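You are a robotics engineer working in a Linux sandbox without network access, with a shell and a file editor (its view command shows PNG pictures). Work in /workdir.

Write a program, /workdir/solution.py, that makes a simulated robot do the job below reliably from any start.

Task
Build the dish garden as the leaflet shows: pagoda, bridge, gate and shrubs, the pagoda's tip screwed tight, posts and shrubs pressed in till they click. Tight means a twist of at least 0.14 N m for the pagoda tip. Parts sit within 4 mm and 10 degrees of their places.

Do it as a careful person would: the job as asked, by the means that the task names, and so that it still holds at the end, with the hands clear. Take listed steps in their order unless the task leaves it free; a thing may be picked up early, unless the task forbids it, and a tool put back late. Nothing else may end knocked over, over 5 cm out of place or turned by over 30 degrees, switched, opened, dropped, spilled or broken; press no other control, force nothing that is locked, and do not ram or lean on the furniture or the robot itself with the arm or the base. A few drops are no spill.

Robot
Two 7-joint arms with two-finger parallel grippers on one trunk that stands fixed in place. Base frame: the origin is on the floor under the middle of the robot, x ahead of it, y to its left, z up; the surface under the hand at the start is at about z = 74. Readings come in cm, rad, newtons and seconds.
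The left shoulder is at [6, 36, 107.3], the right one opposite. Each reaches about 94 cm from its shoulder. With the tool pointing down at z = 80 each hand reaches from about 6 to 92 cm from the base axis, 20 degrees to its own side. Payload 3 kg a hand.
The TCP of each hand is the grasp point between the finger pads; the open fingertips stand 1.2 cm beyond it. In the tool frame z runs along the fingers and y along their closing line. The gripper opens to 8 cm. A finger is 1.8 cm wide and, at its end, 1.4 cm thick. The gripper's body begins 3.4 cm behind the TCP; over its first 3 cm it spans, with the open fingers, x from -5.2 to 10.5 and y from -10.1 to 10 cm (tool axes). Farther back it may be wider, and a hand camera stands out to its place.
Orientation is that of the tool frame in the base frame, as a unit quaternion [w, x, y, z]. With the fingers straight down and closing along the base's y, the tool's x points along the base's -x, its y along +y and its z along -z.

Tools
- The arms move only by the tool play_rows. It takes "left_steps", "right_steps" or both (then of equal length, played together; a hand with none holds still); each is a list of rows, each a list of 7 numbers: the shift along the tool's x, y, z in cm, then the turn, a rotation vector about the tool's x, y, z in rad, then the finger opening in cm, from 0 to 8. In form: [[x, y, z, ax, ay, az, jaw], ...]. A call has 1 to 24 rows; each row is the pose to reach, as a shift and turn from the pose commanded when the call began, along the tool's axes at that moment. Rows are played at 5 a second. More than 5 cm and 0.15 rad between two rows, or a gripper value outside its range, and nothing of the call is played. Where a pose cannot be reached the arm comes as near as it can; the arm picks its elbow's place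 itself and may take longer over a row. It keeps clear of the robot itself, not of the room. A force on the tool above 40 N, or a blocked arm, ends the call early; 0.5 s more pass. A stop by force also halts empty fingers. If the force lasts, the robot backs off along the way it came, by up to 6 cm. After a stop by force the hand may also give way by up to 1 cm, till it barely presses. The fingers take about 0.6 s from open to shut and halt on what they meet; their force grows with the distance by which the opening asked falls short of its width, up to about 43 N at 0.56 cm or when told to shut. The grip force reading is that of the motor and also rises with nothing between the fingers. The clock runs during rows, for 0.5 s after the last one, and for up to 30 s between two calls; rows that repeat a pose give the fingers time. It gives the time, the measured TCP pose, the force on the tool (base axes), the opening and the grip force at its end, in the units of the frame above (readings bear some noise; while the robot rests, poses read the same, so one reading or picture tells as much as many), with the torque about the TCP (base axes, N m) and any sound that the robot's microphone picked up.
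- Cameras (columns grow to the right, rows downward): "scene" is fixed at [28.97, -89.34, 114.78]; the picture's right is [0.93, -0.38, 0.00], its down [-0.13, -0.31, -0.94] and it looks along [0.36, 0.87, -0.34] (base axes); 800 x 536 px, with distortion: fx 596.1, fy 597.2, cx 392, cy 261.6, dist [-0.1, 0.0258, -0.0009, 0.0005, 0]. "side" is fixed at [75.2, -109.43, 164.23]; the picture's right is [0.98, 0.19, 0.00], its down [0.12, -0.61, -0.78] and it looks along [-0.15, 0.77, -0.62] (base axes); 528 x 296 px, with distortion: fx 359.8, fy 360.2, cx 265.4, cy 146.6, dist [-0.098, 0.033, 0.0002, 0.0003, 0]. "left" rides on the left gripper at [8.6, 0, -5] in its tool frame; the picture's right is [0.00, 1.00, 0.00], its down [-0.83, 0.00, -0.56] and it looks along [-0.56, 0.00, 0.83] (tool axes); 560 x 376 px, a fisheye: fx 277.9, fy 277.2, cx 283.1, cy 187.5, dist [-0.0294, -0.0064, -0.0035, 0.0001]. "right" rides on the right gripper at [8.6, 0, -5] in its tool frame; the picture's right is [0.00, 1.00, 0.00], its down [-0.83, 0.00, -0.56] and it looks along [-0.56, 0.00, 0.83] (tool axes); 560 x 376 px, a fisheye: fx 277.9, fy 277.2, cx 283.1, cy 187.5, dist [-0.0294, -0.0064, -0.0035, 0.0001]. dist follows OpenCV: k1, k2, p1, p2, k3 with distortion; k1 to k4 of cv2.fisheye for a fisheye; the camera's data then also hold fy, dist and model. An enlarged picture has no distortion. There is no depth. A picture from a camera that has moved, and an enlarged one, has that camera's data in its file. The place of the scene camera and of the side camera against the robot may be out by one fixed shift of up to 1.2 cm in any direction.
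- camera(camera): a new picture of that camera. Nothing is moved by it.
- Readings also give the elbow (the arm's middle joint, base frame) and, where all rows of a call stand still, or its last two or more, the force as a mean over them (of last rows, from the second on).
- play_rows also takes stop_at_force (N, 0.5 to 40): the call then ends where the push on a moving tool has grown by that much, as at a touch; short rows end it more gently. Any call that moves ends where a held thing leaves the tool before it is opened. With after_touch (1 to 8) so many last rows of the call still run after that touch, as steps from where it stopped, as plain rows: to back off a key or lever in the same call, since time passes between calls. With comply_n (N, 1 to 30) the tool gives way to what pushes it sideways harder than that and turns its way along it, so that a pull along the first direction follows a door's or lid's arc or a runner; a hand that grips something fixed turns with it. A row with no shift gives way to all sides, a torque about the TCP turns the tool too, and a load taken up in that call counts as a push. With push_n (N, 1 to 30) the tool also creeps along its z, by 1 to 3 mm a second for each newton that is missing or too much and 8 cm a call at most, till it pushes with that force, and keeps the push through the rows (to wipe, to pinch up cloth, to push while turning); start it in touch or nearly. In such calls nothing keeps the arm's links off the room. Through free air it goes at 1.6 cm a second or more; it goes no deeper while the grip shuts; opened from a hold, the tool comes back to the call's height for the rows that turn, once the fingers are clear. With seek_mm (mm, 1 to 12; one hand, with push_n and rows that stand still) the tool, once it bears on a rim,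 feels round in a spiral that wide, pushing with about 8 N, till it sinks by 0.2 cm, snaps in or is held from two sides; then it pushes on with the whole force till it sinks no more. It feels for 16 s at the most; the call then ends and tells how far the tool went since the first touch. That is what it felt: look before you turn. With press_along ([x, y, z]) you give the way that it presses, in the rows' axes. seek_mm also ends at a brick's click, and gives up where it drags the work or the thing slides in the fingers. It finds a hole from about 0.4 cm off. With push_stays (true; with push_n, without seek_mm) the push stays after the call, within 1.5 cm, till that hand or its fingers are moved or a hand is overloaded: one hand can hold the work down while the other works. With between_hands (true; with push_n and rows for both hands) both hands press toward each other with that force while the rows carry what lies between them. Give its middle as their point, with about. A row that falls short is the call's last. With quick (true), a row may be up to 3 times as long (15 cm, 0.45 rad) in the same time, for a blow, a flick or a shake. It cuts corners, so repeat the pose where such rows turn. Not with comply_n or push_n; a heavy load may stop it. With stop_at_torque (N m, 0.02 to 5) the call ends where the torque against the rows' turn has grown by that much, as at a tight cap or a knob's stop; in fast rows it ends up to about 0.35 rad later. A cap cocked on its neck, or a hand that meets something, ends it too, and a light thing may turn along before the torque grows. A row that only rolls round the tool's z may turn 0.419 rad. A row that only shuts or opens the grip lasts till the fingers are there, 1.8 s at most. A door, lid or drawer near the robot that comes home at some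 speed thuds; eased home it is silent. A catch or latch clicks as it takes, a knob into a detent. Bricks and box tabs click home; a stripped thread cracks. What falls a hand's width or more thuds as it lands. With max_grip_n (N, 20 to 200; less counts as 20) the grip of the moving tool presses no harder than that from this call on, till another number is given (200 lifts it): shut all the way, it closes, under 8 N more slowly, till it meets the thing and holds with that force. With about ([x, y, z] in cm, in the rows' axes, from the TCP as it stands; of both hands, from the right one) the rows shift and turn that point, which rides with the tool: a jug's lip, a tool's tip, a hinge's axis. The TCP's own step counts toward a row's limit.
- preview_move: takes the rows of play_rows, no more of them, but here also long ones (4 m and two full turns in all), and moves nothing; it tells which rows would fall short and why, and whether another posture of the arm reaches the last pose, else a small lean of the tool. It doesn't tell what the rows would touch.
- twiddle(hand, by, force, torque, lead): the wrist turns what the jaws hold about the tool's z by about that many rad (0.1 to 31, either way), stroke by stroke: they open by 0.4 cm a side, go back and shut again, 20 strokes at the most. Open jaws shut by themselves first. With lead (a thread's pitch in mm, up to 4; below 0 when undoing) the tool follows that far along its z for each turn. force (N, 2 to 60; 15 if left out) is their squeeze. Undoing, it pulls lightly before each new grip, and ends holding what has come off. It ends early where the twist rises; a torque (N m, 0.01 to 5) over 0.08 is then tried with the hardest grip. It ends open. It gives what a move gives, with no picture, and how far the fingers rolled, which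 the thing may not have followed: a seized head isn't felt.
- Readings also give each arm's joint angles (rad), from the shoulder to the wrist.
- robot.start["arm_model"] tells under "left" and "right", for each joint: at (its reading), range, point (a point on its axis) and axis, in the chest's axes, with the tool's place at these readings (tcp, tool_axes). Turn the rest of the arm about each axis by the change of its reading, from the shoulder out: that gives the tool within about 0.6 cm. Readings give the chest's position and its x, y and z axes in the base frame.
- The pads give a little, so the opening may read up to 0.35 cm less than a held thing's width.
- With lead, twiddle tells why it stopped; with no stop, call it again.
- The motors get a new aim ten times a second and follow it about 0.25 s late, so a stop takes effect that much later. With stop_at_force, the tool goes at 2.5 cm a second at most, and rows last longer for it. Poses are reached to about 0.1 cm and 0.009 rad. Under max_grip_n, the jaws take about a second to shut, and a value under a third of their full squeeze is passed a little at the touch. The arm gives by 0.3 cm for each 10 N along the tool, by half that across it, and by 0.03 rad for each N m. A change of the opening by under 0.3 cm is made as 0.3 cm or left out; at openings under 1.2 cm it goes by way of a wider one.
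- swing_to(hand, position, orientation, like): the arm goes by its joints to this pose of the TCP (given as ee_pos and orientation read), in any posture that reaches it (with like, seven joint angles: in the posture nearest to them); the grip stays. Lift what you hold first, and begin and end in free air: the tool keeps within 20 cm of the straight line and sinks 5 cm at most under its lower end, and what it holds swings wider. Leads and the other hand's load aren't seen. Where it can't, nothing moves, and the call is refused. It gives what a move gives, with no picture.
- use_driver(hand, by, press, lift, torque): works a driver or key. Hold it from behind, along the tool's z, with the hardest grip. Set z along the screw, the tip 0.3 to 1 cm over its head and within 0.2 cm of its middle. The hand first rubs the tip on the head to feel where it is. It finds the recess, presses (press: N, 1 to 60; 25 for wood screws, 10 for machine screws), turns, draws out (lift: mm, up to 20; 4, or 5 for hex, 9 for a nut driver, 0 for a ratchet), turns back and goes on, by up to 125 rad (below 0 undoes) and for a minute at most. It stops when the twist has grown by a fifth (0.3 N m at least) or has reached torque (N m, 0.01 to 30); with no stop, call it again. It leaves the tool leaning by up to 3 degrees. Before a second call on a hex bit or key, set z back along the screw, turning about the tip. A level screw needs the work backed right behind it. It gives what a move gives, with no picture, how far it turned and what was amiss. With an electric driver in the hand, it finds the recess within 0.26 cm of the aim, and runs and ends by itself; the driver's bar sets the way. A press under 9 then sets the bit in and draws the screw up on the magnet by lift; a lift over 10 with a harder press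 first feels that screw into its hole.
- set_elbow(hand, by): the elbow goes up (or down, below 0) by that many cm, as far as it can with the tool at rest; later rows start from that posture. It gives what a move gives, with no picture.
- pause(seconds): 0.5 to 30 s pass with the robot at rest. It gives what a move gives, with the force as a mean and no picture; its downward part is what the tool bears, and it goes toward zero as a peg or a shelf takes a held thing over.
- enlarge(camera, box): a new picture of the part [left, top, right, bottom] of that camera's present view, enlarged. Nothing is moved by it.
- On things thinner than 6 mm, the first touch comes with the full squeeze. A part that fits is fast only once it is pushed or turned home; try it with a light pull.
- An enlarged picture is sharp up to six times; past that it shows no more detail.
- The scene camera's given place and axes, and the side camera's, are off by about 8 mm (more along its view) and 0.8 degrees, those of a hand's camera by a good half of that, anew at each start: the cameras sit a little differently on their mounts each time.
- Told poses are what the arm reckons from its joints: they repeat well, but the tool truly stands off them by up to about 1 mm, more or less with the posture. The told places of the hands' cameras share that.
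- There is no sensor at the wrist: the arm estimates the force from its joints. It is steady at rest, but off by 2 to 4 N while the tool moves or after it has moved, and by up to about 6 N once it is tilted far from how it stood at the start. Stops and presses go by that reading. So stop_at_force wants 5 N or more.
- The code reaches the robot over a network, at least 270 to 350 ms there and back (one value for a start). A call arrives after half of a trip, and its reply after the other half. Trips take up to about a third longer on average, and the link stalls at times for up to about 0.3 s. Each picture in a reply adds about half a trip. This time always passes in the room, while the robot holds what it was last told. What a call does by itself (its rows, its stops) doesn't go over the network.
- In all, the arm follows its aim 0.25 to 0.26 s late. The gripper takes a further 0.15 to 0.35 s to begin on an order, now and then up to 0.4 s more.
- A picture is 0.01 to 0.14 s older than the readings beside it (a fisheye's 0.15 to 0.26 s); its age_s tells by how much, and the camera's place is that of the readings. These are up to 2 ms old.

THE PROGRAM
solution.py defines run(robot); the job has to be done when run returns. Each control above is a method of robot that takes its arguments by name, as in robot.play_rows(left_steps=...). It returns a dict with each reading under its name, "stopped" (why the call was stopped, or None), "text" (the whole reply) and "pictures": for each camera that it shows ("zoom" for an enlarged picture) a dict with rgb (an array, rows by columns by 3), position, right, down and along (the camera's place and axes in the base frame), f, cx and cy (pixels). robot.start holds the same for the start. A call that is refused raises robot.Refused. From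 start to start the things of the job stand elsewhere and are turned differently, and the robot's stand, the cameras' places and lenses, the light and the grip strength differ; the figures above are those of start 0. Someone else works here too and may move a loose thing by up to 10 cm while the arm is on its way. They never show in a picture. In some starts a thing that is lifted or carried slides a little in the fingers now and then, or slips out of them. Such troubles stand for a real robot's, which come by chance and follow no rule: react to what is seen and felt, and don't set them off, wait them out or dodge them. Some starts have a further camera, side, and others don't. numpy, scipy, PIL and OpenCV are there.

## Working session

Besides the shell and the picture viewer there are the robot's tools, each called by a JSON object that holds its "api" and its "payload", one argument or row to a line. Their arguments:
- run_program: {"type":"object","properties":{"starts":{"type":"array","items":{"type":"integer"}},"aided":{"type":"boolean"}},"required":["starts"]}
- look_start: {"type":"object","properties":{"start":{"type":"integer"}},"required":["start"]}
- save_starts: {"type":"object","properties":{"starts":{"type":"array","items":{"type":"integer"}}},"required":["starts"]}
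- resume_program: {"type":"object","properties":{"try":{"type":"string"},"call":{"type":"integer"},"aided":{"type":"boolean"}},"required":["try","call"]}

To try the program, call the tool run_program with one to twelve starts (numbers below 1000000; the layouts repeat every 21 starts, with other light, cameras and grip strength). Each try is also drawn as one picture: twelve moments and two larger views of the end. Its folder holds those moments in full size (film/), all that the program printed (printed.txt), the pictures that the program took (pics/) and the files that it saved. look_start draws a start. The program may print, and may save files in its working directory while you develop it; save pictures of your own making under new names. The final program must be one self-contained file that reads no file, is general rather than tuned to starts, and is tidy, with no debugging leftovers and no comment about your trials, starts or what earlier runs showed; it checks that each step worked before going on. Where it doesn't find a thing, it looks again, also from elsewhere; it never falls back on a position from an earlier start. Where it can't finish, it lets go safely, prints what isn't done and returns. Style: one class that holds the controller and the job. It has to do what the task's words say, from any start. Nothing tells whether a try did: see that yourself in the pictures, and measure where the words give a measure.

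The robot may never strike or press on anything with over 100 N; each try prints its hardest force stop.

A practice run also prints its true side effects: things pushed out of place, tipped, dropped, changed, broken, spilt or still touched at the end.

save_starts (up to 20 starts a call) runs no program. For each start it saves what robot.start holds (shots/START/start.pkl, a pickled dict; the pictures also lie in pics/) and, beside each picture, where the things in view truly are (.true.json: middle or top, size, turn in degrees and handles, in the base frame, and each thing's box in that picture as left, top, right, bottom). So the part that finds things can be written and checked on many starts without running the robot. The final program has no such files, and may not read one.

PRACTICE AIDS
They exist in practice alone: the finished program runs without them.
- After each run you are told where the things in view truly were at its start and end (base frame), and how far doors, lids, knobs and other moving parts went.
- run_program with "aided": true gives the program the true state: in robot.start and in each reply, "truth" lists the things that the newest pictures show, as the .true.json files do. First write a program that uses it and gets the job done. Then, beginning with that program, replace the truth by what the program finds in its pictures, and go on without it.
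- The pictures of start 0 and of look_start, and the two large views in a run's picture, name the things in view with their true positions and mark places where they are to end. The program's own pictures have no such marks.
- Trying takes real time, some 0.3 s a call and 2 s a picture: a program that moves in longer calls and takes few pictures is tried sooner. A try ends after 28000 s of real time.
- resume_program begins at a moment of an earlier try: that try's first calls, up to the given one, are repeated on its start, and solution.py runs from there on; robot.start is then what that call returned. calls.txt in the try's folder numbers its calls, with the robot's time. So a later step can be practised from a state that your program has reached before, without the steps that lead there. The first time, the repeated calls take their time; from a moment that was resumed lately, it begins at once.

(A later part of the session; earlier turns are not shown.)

```bash
cd /workdir && sed -n 420,700p p7_job.py
```

```text
    def find_parts(self):
        """Look round till every part is found; a doubtful find may give way to a better one."""
        near = [spot for thing in self.doubtful() if thing.last is not None for spot in self.lookouts_near(thing.last)]
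        for count, (hand, T) in enumerate(near + self.lookouts()):
            if all(thing.T is not None and count >= 4 for thing in self.doubtful()):
                return
            view = self.look_out(hand, T)
            view.screens += screens_in(view, boxes_at(self.leaflet, LEAFLET.boxes)) if self.leaflet is not None else []
            view.chart = colour_map(view)
            ground, eye = view.chart.ground, view.T[:3, 3]
            within = on_table(ground, self.wall + 1) & (np.linalg.norm(ground - eye, axis=2) < 1.45 * (eye[2] - TABLE))
            for colour in ("crimson", "leaf", "red", "wood", "dark", "brass"):
                for uv in blobs(view, colour, 2.0, 110, within):
                    self.examine(hand, view, uv, colour)
        for thing in self.doubtful():
            thing.fell = True

    def doubtful(self):
        return [thing for thing in self.loose() if thing.T is None or thing.sure <= thing.kind.proof]

    def examine(self, hand, view, uv, colour):
        """Take a close look at a patch of colour, and note the missing part that it turns out to be."""
        wanted = [thing for thing in self.doubtful() if thing.kind.colour == colour]
        point = on_level(view, uv, TABLE + 1.5)
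        known = screens_in(view, self.thing_boxes(*self.doubtful()))
        if not wanted or hidden(view.T[:3, 3], point[None], known, -0.3)[0]:
            return
        point = on_level(view, uv, self.floors(point, 0.0)[0] + 1.5)
        close = self.close_up(hand, point, 2.5 + max(thing.kind.radius for thing in wanted), *self.doubtful())
        fell = any(thing.fell for thing in wanted)
        merit, T, kind = max(((*identify(close, project(close, point)[0], kind, self.floors, fell), kind)
                              for name, kind in KINDS.items() if any(thing.name == name for thing in wanted)),
                             key=lambda found: found[0])
        if merit > kind.proof - 0.25:
            here = [thing for thing in wanted if thing.T is not None
                    and np.linalg.norm(centre(thing.kind, thing.T) - centre(kind, T)) < 2.5]
            if all(thing.sure < merit for thing in here):
                for thing in here:
                    thing.T = None
                thing = min((t for t in wanted if t.kind is kind), key=lambda t: t.sure * (t.T is not None))
                if thing.T is None or thing.sure < merit:
                    thing.T, thing.sure = unrolled(kind, T), merit
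        for thing in wanted:
            if thing.T is None and thing.kind is kind and thing.sure < merit:
                thing.last, thing.sure = centre(kind, T), merit

    def find_rack_parts(self):
        """Look at the rack's holders for the parts that are not yet known."""
        hand, middle = self.hands[int(self.rack[1, 3] < 0)], carry(self.rack, Z * 4)
        if any(self.watch(hand, middle, spin, 5, 36) for spin in (0, 20, -20)):
            for name, place in RACK_PLACES:
                twins, T = self.loose(name), self.rack @ place
                missing = [thing for thing in twins if thing.T is None]
                if missing and all(thing.T is None or gap(thing.T, T) > 1.5 for thing in twins):
                    missing[0].T = T
                    missing[0].T = missing[0].T if self.confirm(hand, missing[0]) else None

    def move_dish(self, T):
        for step in self.steps:
            if step.thing:
                step.thing.T = T @ inv(self.dish) @ step.thing.T
        self.dish = T

    def close_views(self, hand, step, thing, T):
        """Both hands' views of a part at T over its place, each aligned on what the part goes into.

        If the near hand sees too little of that, its view is aligned on the part, as the other hand sees it.
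        """
        base, kind, B, goal = self.base(step)
        point = centre(thing.kind, T)
        reach = (point[2] - min(goal[2, 3], TABLE + LAWN + 3)) / 2
        views = [self.zoom(hand, point, thing.kind.radius + 3, thing, base),
                 self.zoom(self.other(hand), point - Z * reach, reach + thing.kind.radius + 2, thing, base)]
        aligned = []
        for view in views:
            same = [altered(view, screens=view.screens + screens_in(view, boxes_at(T, thing.kind.boxes)))]
            seen = best_fit(same, kind.shape, round_about(B, view.T, 0.3), (0.15, 0.15, 0.15, 0.1, 0.1, 0.3), 0.2)
            view.screens += [place_solid(B, planes) for planes in kind.shape.solids]
            view.screens += [box_solid(*box(300, 300, TABLE, TABLE + LAWN - 0.2))]
            if evidence(same, kind.shape, seen) > 0.18 and view.T[2, 3] > goal[2, 3] + step.entry:
                view.T = B @ inv(seen) @ view.T
                aligned.append(view)
        if not aligned:
            self.surveyed = base is not None
            self.review()
            raise Setback(f"the place for the {thing.name} does not show where it was")
        if aligned[0] is views[0]:
            return aligned
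        seen = fit(views[:1], thing.kind.shape, T, (0.3, 0.3, 0.3, 3, 3, 3), 0.3)[0]
        views[0].T = fit(aligned, thing.kind.shape, seen, (0.15, 0.15, 0.15, 0, 0, 0), 0.3)[0] @ inv(seen) @ views[0].T
        return views

    def measure_held(self, hand, views):
        """Update how the part sits in the fingers. Returns whether the views show it."""
        kind, T, axes = hand.load.kind, hand.load.T, hand.T[:3, :3]
        sway = 5 if kind.round else 0.4 if hand.firm else 8
        near = round_about(T, hand.T @ ON_FLANK, 0.25)
        slid = [moved(hand.T @ turn(Y, a) @ hand.caught, -Z * down) for a in (0, 8, -8, 17, -17, 27, -27, 38, -38)
                for down in (0, 0.5, 1.1, -1, -2)]
        slid += [hand.T @ hand.caught @ shift(x) for x in (-2, -1.5, -1, -0.5, 0.5, 1, 1.5, 2) if not kind.round]
        if kind.round:
            slid += [pose(hand.T[:3, 3], T[:3, :3] @ np.radians([a, b, 0])) @ pose(-hand.T[:3, 3]) @ T
                     for a, b in itertools.product(range(-24, 25, 8), repeat=2)]
        found = best_fit(views, kind.shape, near, (0.2, 0.12, 0.2, sway, 4, sway), 0.3, axes)
        if evidence(views, kind.shape, found) < 0.3:
            far = best_fit(views, kind.shape, slid, (0.25, 0.12, 0.25, sway, 5, sway), 0.3, axes)
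            if evidence(views, kind.shape, far) > max(0.25, evidence(views, kind.shape, found) + 0.1):
                found = far
        shown = evidence(views, kind.shape, found) > 0.12
        if shown:
            hand.load.T = nearest_alike(kind, found, T) if kind.round else found
            hand.grasp = inv(hand.T) @ hand.load.T
        return shown

    # ----------------------------------------------------------------------------- planning

    def seatings(self, hand, thing, step, grips):
        """For each grip, the cost of seating the part with it and the goal pose that is best for it."""
        goals = alike(thing.kind, self.aim(step))
        poses = [Q @ grip.pose for grip in grips for Q in goals]
        widths = np.repeat([grip.width for grip in grips], len(goals))
        blind = (poses @ hand.mount)[:, 2, 3] < goals[0][2, 3] + step.entry
        cost = (self.rate(hand, poses, widths, thing, step.entry + 1.5) + 1.2 * blind).reshape(len(grips), -1)
        return np.where([grip.firm for grip in grips], cost.min(1), np.inf), [goals[k] for k in cost.argmin(1)]

    def free_spots(self, thing, count):
        spots = np.array([shift(x, y, TABLE) for x in range(38, 80, 3) for y in range(-45, 46, 3)])
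        room = clearance(spots, [box(0, 0, 2, 2)], self.obstacles(thing)[1:], 13)
        between = (thing.T[:2, 3] + self.dish[:2, 3]) / 2
        score = np.where(room > thing.kind.radius + 1.5,
                         0.6 * room - 0.1 * np.linalg.norm(spots[:, :2, 3] - between, axis=1), -np.inf)
        chosen = []
        for k in np.argsort(-score):
            if np.isfinite(score[k]) and len(chosen) < count and all(gap(spots[k], S) > 9 for S in chosen):
                chosen.append(spots[k])
        return chosen

    def resting_places(self, thing, step):
        """Places on the table for a change of grip, each with the cost of finishing the step from there."""
        rest = resting(thing.kind, thing.kind.rests[0])
        places = [S @ turn(Z, yaw) for S in self.free_spots(thing, 8) for yaw in range(0, 360, 30)]
        grips, onward = firm_grips(thing.kind, rest, 0.0), np.full(len(places), 12.0)
        for hand in self.hands:
            cost = self.seatings(hand, thing, step, grips)[0] + [grip.cost for grip in grips]
            for k in np.argsort(cost)[:6]:
                if np.isfinite(cost[k]) and places:
                    poses = [S @ rest @ grips[k].pose for S in places]
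                    onward = np.minimum(onward, cost[k] + self.rate(hand, poses, grips[k].width, thing, 5))
        return places, onward

    def plan_seat(self, thing, step, hand, grips, cost):
        onward, goals = self.seatings(hand, thing, step, grips)
        k = np.argmin(cost + onward)
        yield SimpleNamespace(cost=cost[k] + onward[k], hand=hand, grip=grips[k], then="seat", T=goals[k] @ grips[k].pose)

    def plan_rest(self, thing, step, hand, grips, cost):
        places, onward = self.resting_places(thing, step)
        for k in np.argsort(cost)[:10] if places else ():
            poses, tidy = set_down_poses(thing.kind, grips[k])
            for P in poses:
                total = (2 + thing.moves + cost[k] + (onward if tidy else 12 + onward / 10)
                         + self.rate(hand, [S @ P for S in places], grips[k].width, thing, 5))
                yield SimpleNamespace(cost=total.min(), hand=hand, grip=grips[k], then="rest", T=places[total.argmin()] @ P)

    def plan_hand_over(self, thing, step, hand, grips, cost):
        taker, takes, pairs = self.other(hand), firm_grips(thing.kind, UPRIGHT, -9.0), []
        onward = np.minimum(self.seatings(taker, thing, step, takes)[0], 5) + [take.cost for take in takes]
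        poses, widths = np.array([take.pose for take in takes]), np.array([take.width for take in takes])
        for grip, start in zip(grips, cost):
            own = boxes_at(grip.pose, body_boxes() + finger_boxes(grip.width) + finger_boxes(grip.width + 1))
            for width in np.unique(widths) if grip.firm else ():
                index = np.flatnonzero(widths == width)
                room = np.minimum(clearance(poses[index], body_boxes(), own, 3) / 3,
                                  2 * clearance(poses[index], finger_boxes(width) + finger_boxes(width + 1.2), own, 0.5))
                pairs += [(start + onward[k] + 3 * (1 - r), grip, takes[k]) for k, r in zip(index, room) if r > 0.2]
        spots = [(x, y, z) for x, y, z in ((46, 0, 92), (52, 0, 100), (44, 0, 104))]
        for start, grip, take in sorted(pairs, key=lambda pair: pair[0])[:8]:
            places = meeting_poses(*(grip.pose, take.pose)[::hand.side], spots)
            total = 3 + thing.moves + start + sum(self.rate(h, [T @ g.pose for T in places], g.width, thing, 2)
                                                  for h, g in ((hand, grip), (taker, take)))
            yield SimpleNamespace(cost=total.min(), hand=hand, grip=grip, then="hand over", take=take,
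                                  T=places[total.argmin()] @ grip.pose)

    def usable(self, hand, thing, grips):
        """The hand, those of the grips that it can take on the part, and their costs."""
        cost = self.rate(hand, [thing.T @ g.approach for g in grips], [g.width for g in grips], thing, 5) if grips else []
        index = np.flatnonzero(np.isfinite(cost))
        return hand, [grips[k] for k in index], np.array([cost[k] + grips[k].cost for k in index])

    def starts(self, thing):
        """The hand that holds a part, or those that can take it firmly, each with its grips and their costs."""
        for hand in self.hands:
            if hand.load is thing:
                return [(hand, [make_grip(inv(hand.grasp), hand.width, firm=hand.firm)], np.zeros(1))]
        kind = thing.kind
        grips = firm_grips(kind, thing.T, lowest(kind, thing.T)) if thing.sure > 0.5 or not kind.leafy else []
        grips += leaning_grips(grips) if kind.long else []
        return [start for start in (self.usable(hand, thing, grips) for hand in self.hands) if start[1]]

    def rough_start(self, hand, thing):
        """A start with rough grips: they are drawn by chance, and the best ones are varied to find better."""
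        grips, cost = [], []
        for count in range(9):
            if grips and count > 1:
                poses = np.array([thing.T @ grips[k].approach @ pose(*self.chance.normal(size=(2, 3)) * [[0.25], [0.06]])
                                  for k in self.chance.choice(np.argsort(cost)[:12], 300)])
            else:
                poses = chance_poses(thing.kind, thing.T, self.chance)
            _, more, costs = self.usable(hand, thing, rough_grips(thing.kind, thing.T, hand.arm, poses))
            grips, cost = grips + more, np.r_[cost, costs]
        return hand, grips, cost

    def plan(self, thing, step):
        """The best way on with a part: how to hold it, and whether to seat it, lay it down or hand it over next."""
        starts, plans = self.starts(thing), [SimpleNamespace(cost=np.inf)]
        for planner, least in ((self.plan_seat, 0), (self.plan_rest, 2.5), (self.plan_hand_over, 6)):
            if cheapest(plans).cost > least:
                plans += [plan for start in starts for plan in planner(thing, step, *start)]
        if cheapest(plans).cost > 9 and not any(hand.load for hand in self.hands):
            starts = [self.rough_start(hand, thing) for hand in self.hands]
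            plans += [plan for start in starts if start[1] for plan in self.plan_rest(thing, step, *start)]
        return cheapest(plans)

    # ----------------------------------------------------------------------------- handling

    def opening(self, T, width, thing):
        """How far the jaws can open round a part at the tool pose T."""
        obstacles = self.obstacles(thing)[1:]
        return min(8.0, next((width + more for more in (2.0, 1.5, 1.1)
                              if clearance([T], finger_boxes(width + more), obstacles)[0] > 0.1), width + 0.7))

    def pick(self, hand, thing, grip):
        kind, planned = thing.kind, thing.T @ grip.approach
        jaw = self.opening(planned, grip.width, thing)
        above = moved(planned, Z * 5)
        self.travel(hand, above, line(above, planned), jaw)
        if not self.confirm(hand, thing):
            self.lose(thing, "is no longer where it was")
        P = nearest_alike(kind, thing.T, planned @ inv(grip.approach)) @ grip.approach
        if gap(P, planned) > 0.3 and self.rate(hand, [P], grip.width, thing, 5)[0] > 4:
            raise Setback(f"the {thing.name} needs another grip")
        self.go(hand, moved(P, Z * 4), jaw=self.opening(P, grip.width, thing))
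        if self.approach(hand, P) and self.close_on(hand, thing, grip):
            self.back_off(hand)
            self.measure_held(hand, [self.zoom(hand, centre(kind, thing.T), kind.radius + 1, thing)])
        else:
            self.back_off(hand)
            self.shunned.append((hand.name, planned))
            self.lose(thing, "was not caught", fell=True)

    def close_on(self, hand, thing, grip):
        """Shut the jaws on a part. Returns whether they hold it as meant; if not, they open again."""
        jaw, slack = hand.jaw, 1.1 if thing.kind.leafy else 0.3
        self.set_jaw(hand, 0.0, max_grip_n=thing.kind.squeeze)
        if hand.width < 0.3 or (grip.firm and abs(hand.width - grip.width) > slack):
            self.set_jaw(hand, jaw)
            return False
        hand.load, hand.firm, hand.grasp = thing, grip.firm, inv(hand.T) @ thing.T @ grip.approach @ inv(grip.pose)
        hand.caught = hand.grasp = shift(y=-(hand.grasp @ grip.pose)[1, 3]) @ hand.grasp
        return True

    def hand_over(self, giver, P, take):
        taker, thing, back = self.other(giver), giver.load, shift(z=-7)
        self.travel(giver, P, line(P, P @ back))
        P = thing.T @ take.pose
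        self.travel(taker, P @ back, line(P @ back, P), take.width + 1.2)
        point, radius = centre(thing.kind, thing.T), thing.kind.radius + 1
        self.measure_held(giver, [self.zoom(hand, point, radius, thing) for hand in self.hands])
        P = thing.T @ take.pose
        self.go(taker, P @ shift(z=-5))
        if not (self.approach(taker, P) and self.close_on(taker, thing, take)):
            self.go(taker, taker.T @ back, 1.5)
            self.shunned.append((giver.name, giver.T))
            raise Setback(f"the {thing.name} was not handed over")
        giver.load, thing.moves = None, thing.moves + 1
        self.set_jaw(giver, giver.width + 1.0)
        self.go(giver, giver.T @ back, 1.0)
        self.measure_held(taker, [self.zoom(taker, point, radius, thing)])

    def release(self, hand):
        thing, hand.load = hand.load, None
```

```bash
cd /workdir && sed -n 700,964p p7_job.py
```

```text
        thing, hand.load = hand.load, None
        self.set_jaw(hand, self.opening(hand.T, hand.width, thing))
        self.back_off(hand)

    def lay_down(self, hand, P):
        thing, above = hand.load, moved(P, Z * 4)
        self.travel(hand, above, line(above, P))
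        self.approach(hand, moved(P, Z * 0.8))
        self.go(hand, moved(P, -Z * 0.3), 0.08, stop_at_force=5)
        self.release(hand)
        thing.T = moved(thing.T, Z * (TABLE - lowest(thing.kind, thing.T)))
        thing.moves += 1
        if not self.confirm(hand, thing):
            self.lose(thing, "did not stay as it was put down", fell=True)

    def line_up(self, hand, step, aside):
        """Bring the held part just over the mouth of its seat, or aside of it. Returns the tool pose that seats it."""
        thing = hand.load
        for _ in range(3):
            if not self.measure_held(hand, self.close_views(hand, step, thing, thing.T)):
                hand.firm = False
                raise Setback(f"the {thing.name} does not show clearly in the fingers")
            P = nearest_alike(thing.kind, self.aim(step) @ shift(*aside), thing.T) @ inv(hand.grasp)
            off = np.linalg.norm((P - hand.T)[:2, 3]) + twist(P, hand.T) / 15
            if off > 1 and not np.isfinite(self.rate(hand, [P], hand.width, thing, step.entry + 1.5)[0]):
                raise Setback(f"the {thing.name} has turned in the fingers")
            self.settle(hand, moved(P, Z * (step.entry + 0.5)))
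            if off < 0.4:
                break
        return P

    def lower(self, hand, P, entry):
        """Go down to P, slowly at the mouth and at the end, till the way is barred. Returns the height left.

        The force reading is rough, so a stop counts only if it comes twice at one height.
        """
        heights = np.r_[np.arange(entry + 0.4, max(entry - 2.0, 0.6), -0.12), np.arange(entry - 2.0, 0.6, -0.4),
                        np.arange(0.6, -0.75, -0.08)]
        left = np.inf
        for force in (5, 5.5, 6.5, 8, 9, 11, 13, 15):
            rows = [moved(P, Z * h) for h in heights if P[2, 3] + h < hand.T[2, 3]]
            free = self.play(hand, rows, stop_at_force=force)
            left, before = hand.T[2, 3] - P[2, 3], left
            if free or (before - left < 0.15 and left < entry + 0.25):
                break
        return left

    def seek(self, hand, P, entry, home):
        """Feel round for the way in and follow it, as long as that gets the part deeper. Returns the height left."""
        left = hand.T[2, 3] - P[2, 3]
        for _ in range(3):
            self.play(hand, [hand.T] * 3, push_n=8, seek_mm=2.5, press_along=(-hand.T[2, :3]).tolist())
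            left, before = hand.T[2, 3] - P[2, 3], left
            if before - left > 5:
                left = self.lower(hand, moved(hand.T, -Z * left), entry)
            if left < home or before - left < 0.7:
                break
        return left

    def press(self, hand):
        """Push straight down, harder each time, till there is a click. The arm gives more along the tool than across."""
        for depth in (0.45, 0.68, 0.9, 1.1, 1.3):
            if self.clicked:
                break
            give = -depth * (Z + hand.T[2, 2] * hand.T[:3, 2])
            ramp = np.r_[np.linspace(0.2, 1, 11), 1, 1, 1, 0.7, 0.35, 0, 0]
            self.play(hand, [moved(hand.T, give * share) for share in ramp], stop_at_force=37)
        return self.clicked

    def seat(self, hand, step, P):
        """Put the held part into its place. A long part would turn in the fingers if it felt its way in."""
        thing, above = hand.load, moved(P, Z * (step.entry + 1.5))
        self.travel(hand, above, line(above, P))
        self.park(self.other(hand), [P, above], thing.kind, thing.T)
        long = thing.kind.long
        for count, aside in enumerate(((0, 0), (0, 0), (0.14, 0), (-0.14, 0), (0, 0.09), (0, -0.09))):
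            P, self.clicked = self.line_up(hand, step, aside), False
            left, home = self.lower(hand, P, step.entry), step.entry / 2 if long else 0.55
            if left > max(home, 0 if count else step.entry - 2.2) and (count > 4 or not long):
                left = self.seek(hand, P, step.entry, home)
            if -0.5 < left < home:
                step.clicked = step.clicks and self.press(hand)
                step.thing, step.hand = thing, hand
                self.release(hand)
                return
            self.rise(hand, step.entry + 1.0 - left)
        self.shunned.append((hand.name, P))
        step.misses += 1
        hand.firm = step.misses % 2 == 1
        raise Setback(f"the {thing.name} does not go in")

    def inspect(self, hand, step, thing):
        """The pose in which the cameras show a part on or just over its seat, or None."""
        kind = thing.kind
        views, goal = self.close_views(hand, step, thing, self.goal(step)), self.goal(step)
        tipped = [goal @ shift(x) @ turn(Y, a * np.sign(x)) @ shift(-x) for x in (-2.3, 2.3) for a in (7, 15)]
        T = best_fit(views, kind.shape, [goal] + tipped * kind.long, (0.3, 0.3, 0.3, 4, 4, 4), 0.3)
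        if max(filled(view, kind, T) for view in views) > 0.2 and evidence(views, kind.shape, T) > 0.16:
            return T
        return goal if step.clicked and min(filled(view, kind, goal) for view in views) > 0.7 else None

    def sits(self, step, T):
        kind, goal = KINDS[step.name], self.goal(step)
        off = centre(kind, T) - centre(kind, goal)
        return np.linalg.norm(off[:2]) < 0.35 and -0.5 < off[2] < 0.3 and twist(T, nearest_alike(kind, goal, T)) < 7

    def check(self, hand, step):
        """Look, from other sides if need be, whether the step's part sits; one that does not is loose again."""
        thing, seen = step.thing, None
        for spin in (None, 0, -70, 50):
            point = centre(thing.kind, self.goal(step))
            if spin is not None:
                if not any(self.watch(hand, point, hand.side * spin, 15, distance) for distance in (22, 28, 34)):
                    continue
                self.park(self.other(hand), [hand.T], thing.kind, self.goal(step))
            T = self.inspect(hand, step, thing)
            if T is not None and self.sits(step, T):
                thing.T = flat(*T[:2, 3], self.goal(step)[2, 3], yaw_of(T)) if step.name == "deck" else self.goal(step)
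                return
            seen = seen if T is None else T
        step.thing = None
        if seen is None:
            self.lose(thing, "is not in its place", fell=True)
        thing.T = seen
        raise Setback(f"the {thing.name} does not sit well")

    def reach_down(self, thing, height, jaw):
        """Bring the better hand straight over a seated part. Returns it and the tool pose at that height on the part."""
        spins = [tool_at(carry(thing.T, Z * height), spin) for spin in range(-90, 91, 15)]
        costs = {hand.name: ndimage.maximum_filter1d(self.rate(hand, spins, jaw, thing, 4), 5) for hand in self.hands}
        hand = min(self.hands, key=lambda h: costs[h.name].min())
        P = spins[costs[hand.name].argmin()]
        self.park(self.other(hand), [P, moved(P, Z * 4)], thing.kind, thing.T)
        self.travel(hand, moved(P, Z * 4), line(moved(P, Z * 4), P), jaw)
        return hand, P

    def push_home(self, step):
        """Press a part that stands in its socket from above, with shut fingers."""
        hand, P = self.reach_down(step.thing, step.thing.kind.hull[:, 2].max() + 1.2, 0.0)
        self.settle(hand, moved(P, Z * 2))
        self.clicked = False
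        self.lower(hand, P, 1.5)
        step.clicked = self.press(hand)
        self.back_off(hand)
        return hand

    def tighten(self, step):
        """Take the tip from straight above and screw it down."""
        thing = step.thing
        hand, P = self.reach_down(thing, 1.4, 4.5)
        view = self.zoom(hand, centre(thing.kind, thing.T), 4, thing)
        T, share = fit([view], thing.kind.shape, thing.T, (0.3, 0.3, 0.02, 3, 3, 1), 0.3)
        P = moved(P, (T - thing.T)[:3, 3] * (share > 0.5))
        self.settle(hand, moved(P, Z * 2))
        self.approach(hand, P)
        for _ in range(4):
            self.read(self.call("twiddle", hand=hand.name, by=25, force=15, torque=0.19, lead=1.0))
            tight = "rose to the torque" in self.reply["text"]
            if tight:
                break
        self.set_jaw(hand, 4.5)
        self.back_off(hand)
        if not tight:
            raise Setback("the tip does not get tight")
        return hand

    # ------------------------------------------------------------------------------ the job

    def review(self):
        """Have the bridge looked at again: it only lies in its place, and a jolt can lift it."""
        for step in self.steps:
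            step.done &= step.name not in ("deck", "railing")

    def recover(self, step):
        """Look for the missing parts; one that was lost right over its seat may have dropped into it."""
        goal = self.goal(step)
        for thing in self.loose(step.name):
            if thing.T is None and thing.last is not None and np.linalg.norm((thing.last - goal[:3, 3])[:2]) < 1.5:
                if not step.tried_seat:
                    step.thing, step.hand, step.tried_seat, thing.T = thing, self.hands[int(goal[1, 3] < 0)], True, goal
                    return
        if self.rack is not None and any(thing.T is None for name, _ in RACK_PLACES for thing in self.loose(name)):
            self.find_rack_parts()
        self.find_parts()
        self.searched = True

    def finish(self, step):
        """Make sure that a part sits, and make it fast if it is to be."""
        self.check(step.hand, step)
        if step.name == "tip":
            self.check(self.tighten(step), step)
        for _ in range(2):
            if step.clicks and not step.clicked:
                self.check(self.push_home(step), step)
        step.done = True
        if step.clicks and all(other.done for other in self.steps if other.clicks):
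            self.review()

    def advance(self, step):
        """One more move toward the end of a step."""
        held = [hand.load for hand in self.hands if hand.load]
        if not self.surveyed:
            return self.survey()
        if step.thing:
            return self.finish(step)
        if held and held[0].name != step.name:
            return self.put_down()
        if not held and not (self.searched and any(thing.T is not None for thing in self.loose(step.name))):
            self.recover(step)
            if step.thing:
                return
        things = held or [thing for thing in self.loose(step.name) if thing.T is not None]
        plans = [(self.plan(thing, step), thing) for thing in things]
        plan, thing = min(plans, key=lambda p: p[0].cost, default=(None, None))
        if plan is None or not np.isfinite(plan.cost):
            self.surveyed = bool(plans)
            raise Setback(f"the {step.name} can't be " + ("reached" if plans else "found"))
        hand, lift = plan.hand, Z * (step.entry + 1.5)
        work = [moved(thing.T @ plan.grip.approach, Z * z) for z in (0, 6)] * (not held) + [plan.T]
        if plan.then == "seat":
            self.park(self.other(hand), work + [moved(plan.T, lift)], thing.kind, moved(self.goal(step), lift))
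        for T in work * (plan.then != "seat"):
            self.make_room(hand, T)
        if not held:
            self.pick(hand, thing, plan.grip)
        elif plan.then == "seat":
            self.seat(hand, step, plan.T)
        elif plan.then == "rest":
            self.lay_down(hand, plan.T)
        else:
            self.hand_over(hand, plan.T, plan.take)

    def put_down(self):
        """Lay whatever is held on a free spot of the table."""
        for hand in self.hands:
            if hand.load:
                step = next(step for step in self.steps if step.name == hand.load.name)
                plans = self.plan_rest(hand.load, step, *self.starts(hand.load)[0])
                self.lay_down(hand, cheapest(plans).T)

    def clear_hands(self):
        self.put_down()
        for hand in self.hands:
            self.withdraw(hand)

    def attempt(self, action, *arguments):
        try:
            action(*arguments)
            return True
        except Setback as setback:
            print(f"Trying again: {setback}.")
            return False

    def build(self):
        while (step := next((step for step in self.steps if not step.done), None)) and step.tries < 30:
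            step.tries += 1
            self.attempt(self.advance, step)
        any(self.attempt(self.clear_hands) for _ in range(3))
        left = [step.name if not step.done else f"the click of a {step.name}" for step in self.steps
                if not step.done or step.clicks > step.clicked]
        print("Not done: " + ", ".join(left) if left else "The dish garden is built.")


def run(robot):
    Gardener(robot).build()
```

```bash
cd /workdir && cat p5_kinds.py
```

```text
# ------------------------------------------------------------------------------------ parts

def make_kind(shapes, colours, boxes, turns, holds=(), rests=(), rough=(), step=0.1, squeeze=25):
    """What is known of a kind of part.

    colours: one for each solid; turns: its symmetry about z;
    rests: the turns in which it can lie, the first being the one in which it is laid down;
    holds: where the jaws can take it, each as a closing axis, a width and a point.
    """
    corners = [np.unique([end for edge in edges for end in edge[:2]], axis=0)
               for edges, solids in [*shapes, *rough] if solids]
    shape, hull = model(shapes, step, rough), np.concatenate(corners)
    paint = list(zip(itertools.cycle(colours.split()), corners))
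    colour = max((np.ptp(points, axis=0).prod(), c) for c, points in paint if c != "stone" or not holds)[1]
    cloud = np.random.default_rng(0).uniform(hull.min(0), hull.max(0), (4000, 3))
    core = cloud[np.any([(cloud @ s[:, :3].T < s[:, 3] - 0.08).all(1) for s in shape.solids], 0)]
    return SimpleNamespace(shape=shape, hull=hull, core=core, paint=paint, colour=colour, boxes=boxes, turns=turns,
                           round=turns > 4, long=turns == 2, holds=holds, rests=rests, squeeze=squeeze, proof=0.6 if turns > 4 else 0.72,
                           radius=shape.radius, leafy=bool(rough))


UPRIGHT, ON_SIDE, ON_FLANK, UPSIDE_DOWN = np.eye(4), turn(Y, 90), turn(X, 90), turn(Y, 180)


def storey_kind(width, height):
    return make_kind(storey_shapes(width, 0, height), "red", [box(width, width, 0, height)], 4,
                     [(Y, width, Z * 1.3), (Y, width, Z * 0.5), (Z, height, Z * height / 2)],
                     [UPRIGHT, ON_SIDE, UPSIDE_DOWN])


def roof_kind(width, ridge, height):
    return make_kind(roof_shapes(width, ridge, height), "dark", [box(width, width, 0, 0.9), box(ridge, ridge, 0, height)],
                     4, [(Y, width, Z * 1.0), (Z, height, Z * height / 2)], [UPRIGHT, ON_SIDE, UPSIDE_DOWN])


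def shrub_kind(colour):
    holds = [(Y, 4.5, Z * 3.1), (Y, 1.2, Z * 0.2), *((turn(X, a)[:3, 1], 4.5, Z * 3.1) for a in (30, -30))]
    return make_kind(shrub_shapes(), "brass dark " + colour,
                     [box(0, 0, 3.1, 3.1, margin=1.9), box(0, 0, -0.7, 1.5, margin=0.5)], 24, holds,
                     [ON_SIDE, turn(Y, 101), turn(Y, 112), UPSIDE_DOWN], crown_shapes())


KINDS = {
    "plinth": make_kind(plinth_shapes(), "stone red", [box(4.8, 4.8, 0, 1.4), box(3.6, 3.6, 1.4, 3.4)], 4,
                        [(Y, 3.6, Z * 3.5), (Y, 4.8, Z * 0.7), (Z, 3.4, Z * 1.7)],
                        [UPRIGHT, turn(Y, 106.7), ON_SIDE, UPSIDE_DOWN]),
    "large roof": roof_kind(5.8, 3.6, 2.1),
    "large storey": storey_kind(3.1, 1.8),
    "medium roof": roof_kind(4.7, 2.8, 1.9),
    "small storey": storey_kind(2.3, 1.6),
    "small roof": roof_kind(3.6, 2.0, 1.7),
    "tip": make_kind(tip_shapes(), "brass", [box(2.0, 2.0, 0, 1.3), box(1.2, 1.2, 1.3, 3.6)], 12,
                     [(Y, 2.1, Z * 1.3), (Y, 2.1, Z * 1.6)], [ON_SIDE, UPRIGHT, turn(Y, 104)]),
    "deck": make_kind(deck_shapes(), "wood", [box(10, 5, 0, 1.5), box(6, 5, 0, 2.4)], 2,
                      [(Y, 5.0, (x, 0, 1.6)) for x in (0, 2, -2)] + [(Z, 2.3, (x, 0, 1.2)) for x in (1.5, -1.5)],
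                      [UPRIGHT, ON_FLANK, UPSIDE_DOWN]),
    "railing": make_kind(railing_shapes(), "red", [box(8.1, 0.5, 1.6, 4.0), box(4.6, 0.5, 0, 1.6)], 2,
                         [(Y, 0.5, (x, 0, 3.2)) for x in (0, 1.8, -1.8)] + [(Z, 4.1, (x, 0, 2.0)) for x in (1.2, -1.2)],
                         [UPRIGHT, ON_FLANK]),
    "red shrub": shrub_kind("crimson"),
    "green shrub": shrub_kind("leaf"),
    "post": make_kind(post_shapes(), "brass dark red brass", [box(1.5, 1.5, 0, 6.63), box(0.6, 0.6, -1.2, 7.73)], 24,
                      [(Y, 1.5, Z * 4.9), (Y, 1.5, Z * 5.8), (Y, 1.5, Z * 1.6)], [ON_SIDE], squeeze=200),
    "lintel": make_kind(lintel_shapes(), "dark", [box(10.4, 2.0, 0, 1.4)], 2,
                        [(axis, width, (x, 0, 0.7)) for axis, width in ((Y, 2.0), (Z, 1.4)) for x in (0, 2.2, -2.2)],
                        [UPRIGHT, ON_FLANK]),
}
RACK_PLACES = ([("railing", shift(x, -0.65, 2.0)) for x in (5.5, -5.5)]
               + [("post", shift(x, -7.65, 1.95)) for x in (2, -4)])
DISH = make_kind(dish_shapes(), "stone",
                 [box(30, 20, 0, LAWN), box(0.74, 0.74, LAWN, 15.34, *ROD), box(0.5, 0.5, 15, ROD_TOP, *ROD),
                  *(box(0.6, 20, 0, 3.56, x) for x in (-14.6, 14.6)), *(box(30, 0.6, 0, 3.56, y=y) for y in (-9.6, 9.6)),
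                  *(box(1.9, 6.15, LAWN, LAWN + 0.65, BRIDGE[0] + x, BRIDGE[1]) for x in (-4.65, 4.65))], 1, step=0.2)
DISH.paint = [("lawn", oblong(28.6, 18.6, LAWN)), ("pond", oblong(4.0, 11.0, LAWN + 0.01, -1.0, -3.7))]
LAWN_BORDER = model([drawn(oblong(28.5, 18.5, LAWN + 0.15))], 0.4)
RACK = make_kind(rack_shapes(), "wood", [box(21.05, 20.4, 0, 1.95), *(box(4.6, 1.3, 0, 3.0, x, -0.65) for x in (5.5, -5.5))],
                 1, step=0.4)
RACK.paint += [(colour, carry(T, points)) for name, T in RACK_PLACES for colour, points in KINDS[name].paint
               if colour == "red"]
LEAFLET = make_kind(leaflet_shapes(), "stone", boxes_at(LEAFLET_FACE, [box(42.2, 30.2, -0.3, 0, y=15.1, margin=0.2)])
                    + [box(42.2, 10, 0, 12, y=13), box(300, 10, 0, 80, y=24)], 1, step=0.8)
TILTS = (0, 15, -15, 28, -28, 37, -42, -48, -53)


def leaflet_steps():
    """Each step: the part, its seat in the dish's frame, and from how far above it is threaded on."""
    stack = (("plinth", 3.3), ("large roof", 6.7), ("large storey", 8.8), ("medium roof", 10.6),
             ("small storey", 12.5), ("small roof", 14.1), ("tip", 16.0))
    steps = [(name, shift(*ROD, z), ROD_TOP - z) for name, z in stack]
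    steps.append(("deck", shift(*BRIDGE, LAWN), 0.65))
    steps += [("railing", shift(BRIDGE[0], BRIDGE[1] + y, LAWN + 0.9), 1.5) for y in (1.7, -1.7)]
    steps += [(name, shift(*spot, LAWN - 0.05), 1.2)
              for name, spot in zip(("red shrub", "green shrub", "green shrub"), SHRUB_SOCKETS)]
    steps += [("post", shift(*spot, LAWN - 0.05), 1.2) for spot in POST_SOCKETS]
    steps.append(("lintel", flat(*np.mean(POST_SOCKETS, 0), LAWN + 6.58, 90), 1.1))
    return [SimpleNamespace(name=name, seat=seat, entry=entry, thing=None, hand=None, done=False, tries=0, misses=0,
                            tried_seat=False, clicks=name.endswith(("shrub", "post")), clicked=False)
            for name, seat, entry in steps]


def alike(kind, T):
    """The poses that look the same as T."""
    return [T @ turn(Z, a) for a in range(0, 360, 360 // kind.turns)]


def nearest_alike(kind, T, near):
    """The pose that looks the same as T and is turned most like near."""
    if kind.round:
        return pose(T[:3, 3]) @ swing(near[:3, 2], T[:3, 2]) @ pose(-near[:3, 3]) @ near
    return min(alike(kind, T), key=lambda A: twist(A, near))


def unrolled(kind, T):
    """For a round part that is not upright, the like pose whose y axis is level."""
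    if not kind.round or abs(T[2, 2]) > 0.95:
        return T
    return flat(*T[:3, 3], np.degrees(np.arctan2(T[1, 2], T[0, 2]))) @ turn(Y, angle(Z, T[:3, 2]))


def lowest(kind, T):
    return carry(T, kind.hull)[:, 2].min()


def centre(kind, T):
    return carry(T, kind.shape.middle)


def resting(kind, rest):
    """The part as it lies in the given way, with its middle over the origin."""
    return pose(-np.r_[centre(kind, rest)[:2], lowest(kind, rest)]) @ rest


def fingertip_drop(P, width):
    """How far the open fingertips reach below the TCP."""
    return 0.9 * np.abs(P[..., 2, 0]) + (width / 2 + 2.1) * np.abs(P[..., 2, 1]) - 1.2 * np.minimum(P[..., 2, 2], 0)


def make_grip(pose, width, cost=0.0, firm=True, approach=None):
    """The tool's pose in a part's frame before and after the jaws shut. Only a firm grip serves to seat the part."""
    return SimpleNamespace(approach=pose if approach is None else approach, pose=pose, width=width, cost=cost, firm=firm)


def grips_across(kind, T, floor, closing, width, point, cost):
    """Grips that close along one line on a part at T, from both sides and with every tilt."""
    grips = []
    for side, tilt in itertools.product((-1, 1), TILTS):
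        P = pose(point)
        across = unit(np.cross(side * closing, -Z))
        P[:3, :3] = np.c_[across, side * closing, np.cross(across, side * closing)] @ turn(Y, -tilt)[:3, :3]
        P[2, 3] = max(P[2, 3], floor + 0.1 + fingertip_drop(P, width))
        grips.append(make_grip(inv(T) @ P, width, cost + 0.005 * abs(tilt)))
    poses = [grip.pose for grip in grips]
    fingers = clearance(poses, finger_boxes(width + 0.5), kind.boxes, 0.2)
    return [g for g, a, b in zip(grips, fingers, clearance(poses, body_boxes(), kind.boxes, 0.3)) if a > 0 and b > 0.1]


def firm_grips(kind, T, floor):
    """The ways in which the jaws can take a part at T by its holds."""
    upright = abs(T[2, 2]) > 0.95
    spins = [turn(Z, a) for a in range(0, 180, 360 // kind.turns)] if upright or not kind.round else [UPRIGHT]
    grips = []
    for (index, (axis, width, point)), spin in itertools.product(enumerate(kind.holds), spins):
        closing = (T @ spin)[:3, :3] @ axis
        if abs(closing[2]) < 0.45 and (axis[2] < 1 or spin is spins[0]):
            grips += grips_across(kind, T, floor, closing, width, carry(T @ spin, point), 0.15 * min(index, 2))
    for grip in grips:
        crown_hides_peg = kind.leafy and grip.pose[2, :3] @ (0.86, 0, -0.5) > 0.7
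        grip.cost += 3 * crown_hides_peg
    return grips


def leaning_grips(grips):
    """The grips with the tool leaning across a long part, which tips over to it: they reach a little farther."""
    return [make_grip(g.pose, g.width, g.cost + 3, approach=turn(X, a) @ g.pose) for g in grips for a in (7, -7)]


def chance_poses(kind, T, chance, count=100000):
    """Tool poses of every slant whose fingers, or just their tips, are round a part at T."""
    slants = np.c_[chance.uniform(-np.pi, np.pi, count), chance.triangular(-0.5, 0, 0.5, count),
                   chance.uniform(-0.8, 1.05, count)]
    poses = np.tile(np.eye(4), (count, 1, 1))
    poses[:, :3, :3] = Rotation.from_euler("ZXY", slants).as_matrix() @ DOWN[:3, :3]
    spots = kind.core.mean(0) + (chance.choice(kind.core, count) - kind.core.mean(0)) * chance.random((count, 1))
    poses[:, :3, 3] = carry(T, spots) - poses[:, :3, 2] * chance.random((count, 1))
    return poses


def rough_grips(kind, T, arm, poses):
    """Those of the tool poses that can pinch a part at T, as grips; they serve to move it to a better place."""
    poses[:, 2, 3] = np.maximum(poses[:, 2, 3], lowest(kind, T) + 0.1 + fingertip_drop(poses, 5.0))
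    grips = []
    for P in inv(T) @ poses[within_reach(arm, poses)][:4000]:
        x, y, z = points = carry(inv(P), kind.core).T
        padded, swept = y[(np.abs(x) < 0.75) & (np.abs(z) < 0.9)], y[(np.abs(x) < 1.3) & (z < 1.6)]
        if len(padded) > 20 and z.min() > -3.2 and np.abs(swept).max() < 3.3:
            wedge, width = np.ptp(swept) - np.ptp(padded), np.ceil(4 * np.abs(swept).max() + 0.8) / 2
            cost = 3 + width / 3 + 4 * wedge + 4 * abs(T[2] @ P[:, 1]) + np.linalg.norm(points.mean(1))
            if wedge < 0.45:
                grips.append(make_grip(P @ shift(y=(padded.min() + padded.max()) / 2), width, cost, False, P))
    return grips


def set_down_poses(kind, grip):
    """The tool poses that lay a held part down at the origin, and whether it will then lie as it should.

    It may lean a little and tip into place.
    """
    poses = []
    for R in alike(kind, resting(kind, kind.rests[0])):
        P = R @ grip.pose
        tilt = np.degrees(np.arctan2(-P[2, 0], -P[2, 2]))
        if abs(P[2, 1]) < (0.14 if grip.firm else 0.5) and -78 < tilt < 62 and all(angle(P[:3, 2], other[:3, 2]) > 8 for other in poses):
            poses.append(P @ turn(Y, np.clip(tilt - np.clip(tilt, -45, 32), -25, 25)))
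    return [moved(P, -Z * min(lowest(kind, P @ inv(grip.pose)), P[2, 3] - fingertip_drop(P, grip.width) - 0.1))
            for P in poses[:2] or [tool_at((0, 0, 0), 0, tilt) for tilt in (0, -30)]], bool(poses)


def meeting_poses(give, take, spots):
    """Poses of a part in mid-air in which its grips give and take come from the left and the right."""
    T = swing(give[:3, 2] - take[:3, 2], -Y) @ pose(-(give + take)[:3, 3] / 2)
    return [flat(*spot, yaw) @ turn(Y, roll) @ T for spot in spots for yaw in (0, 25, -25) for roll in range(0, 360, 24)]
```

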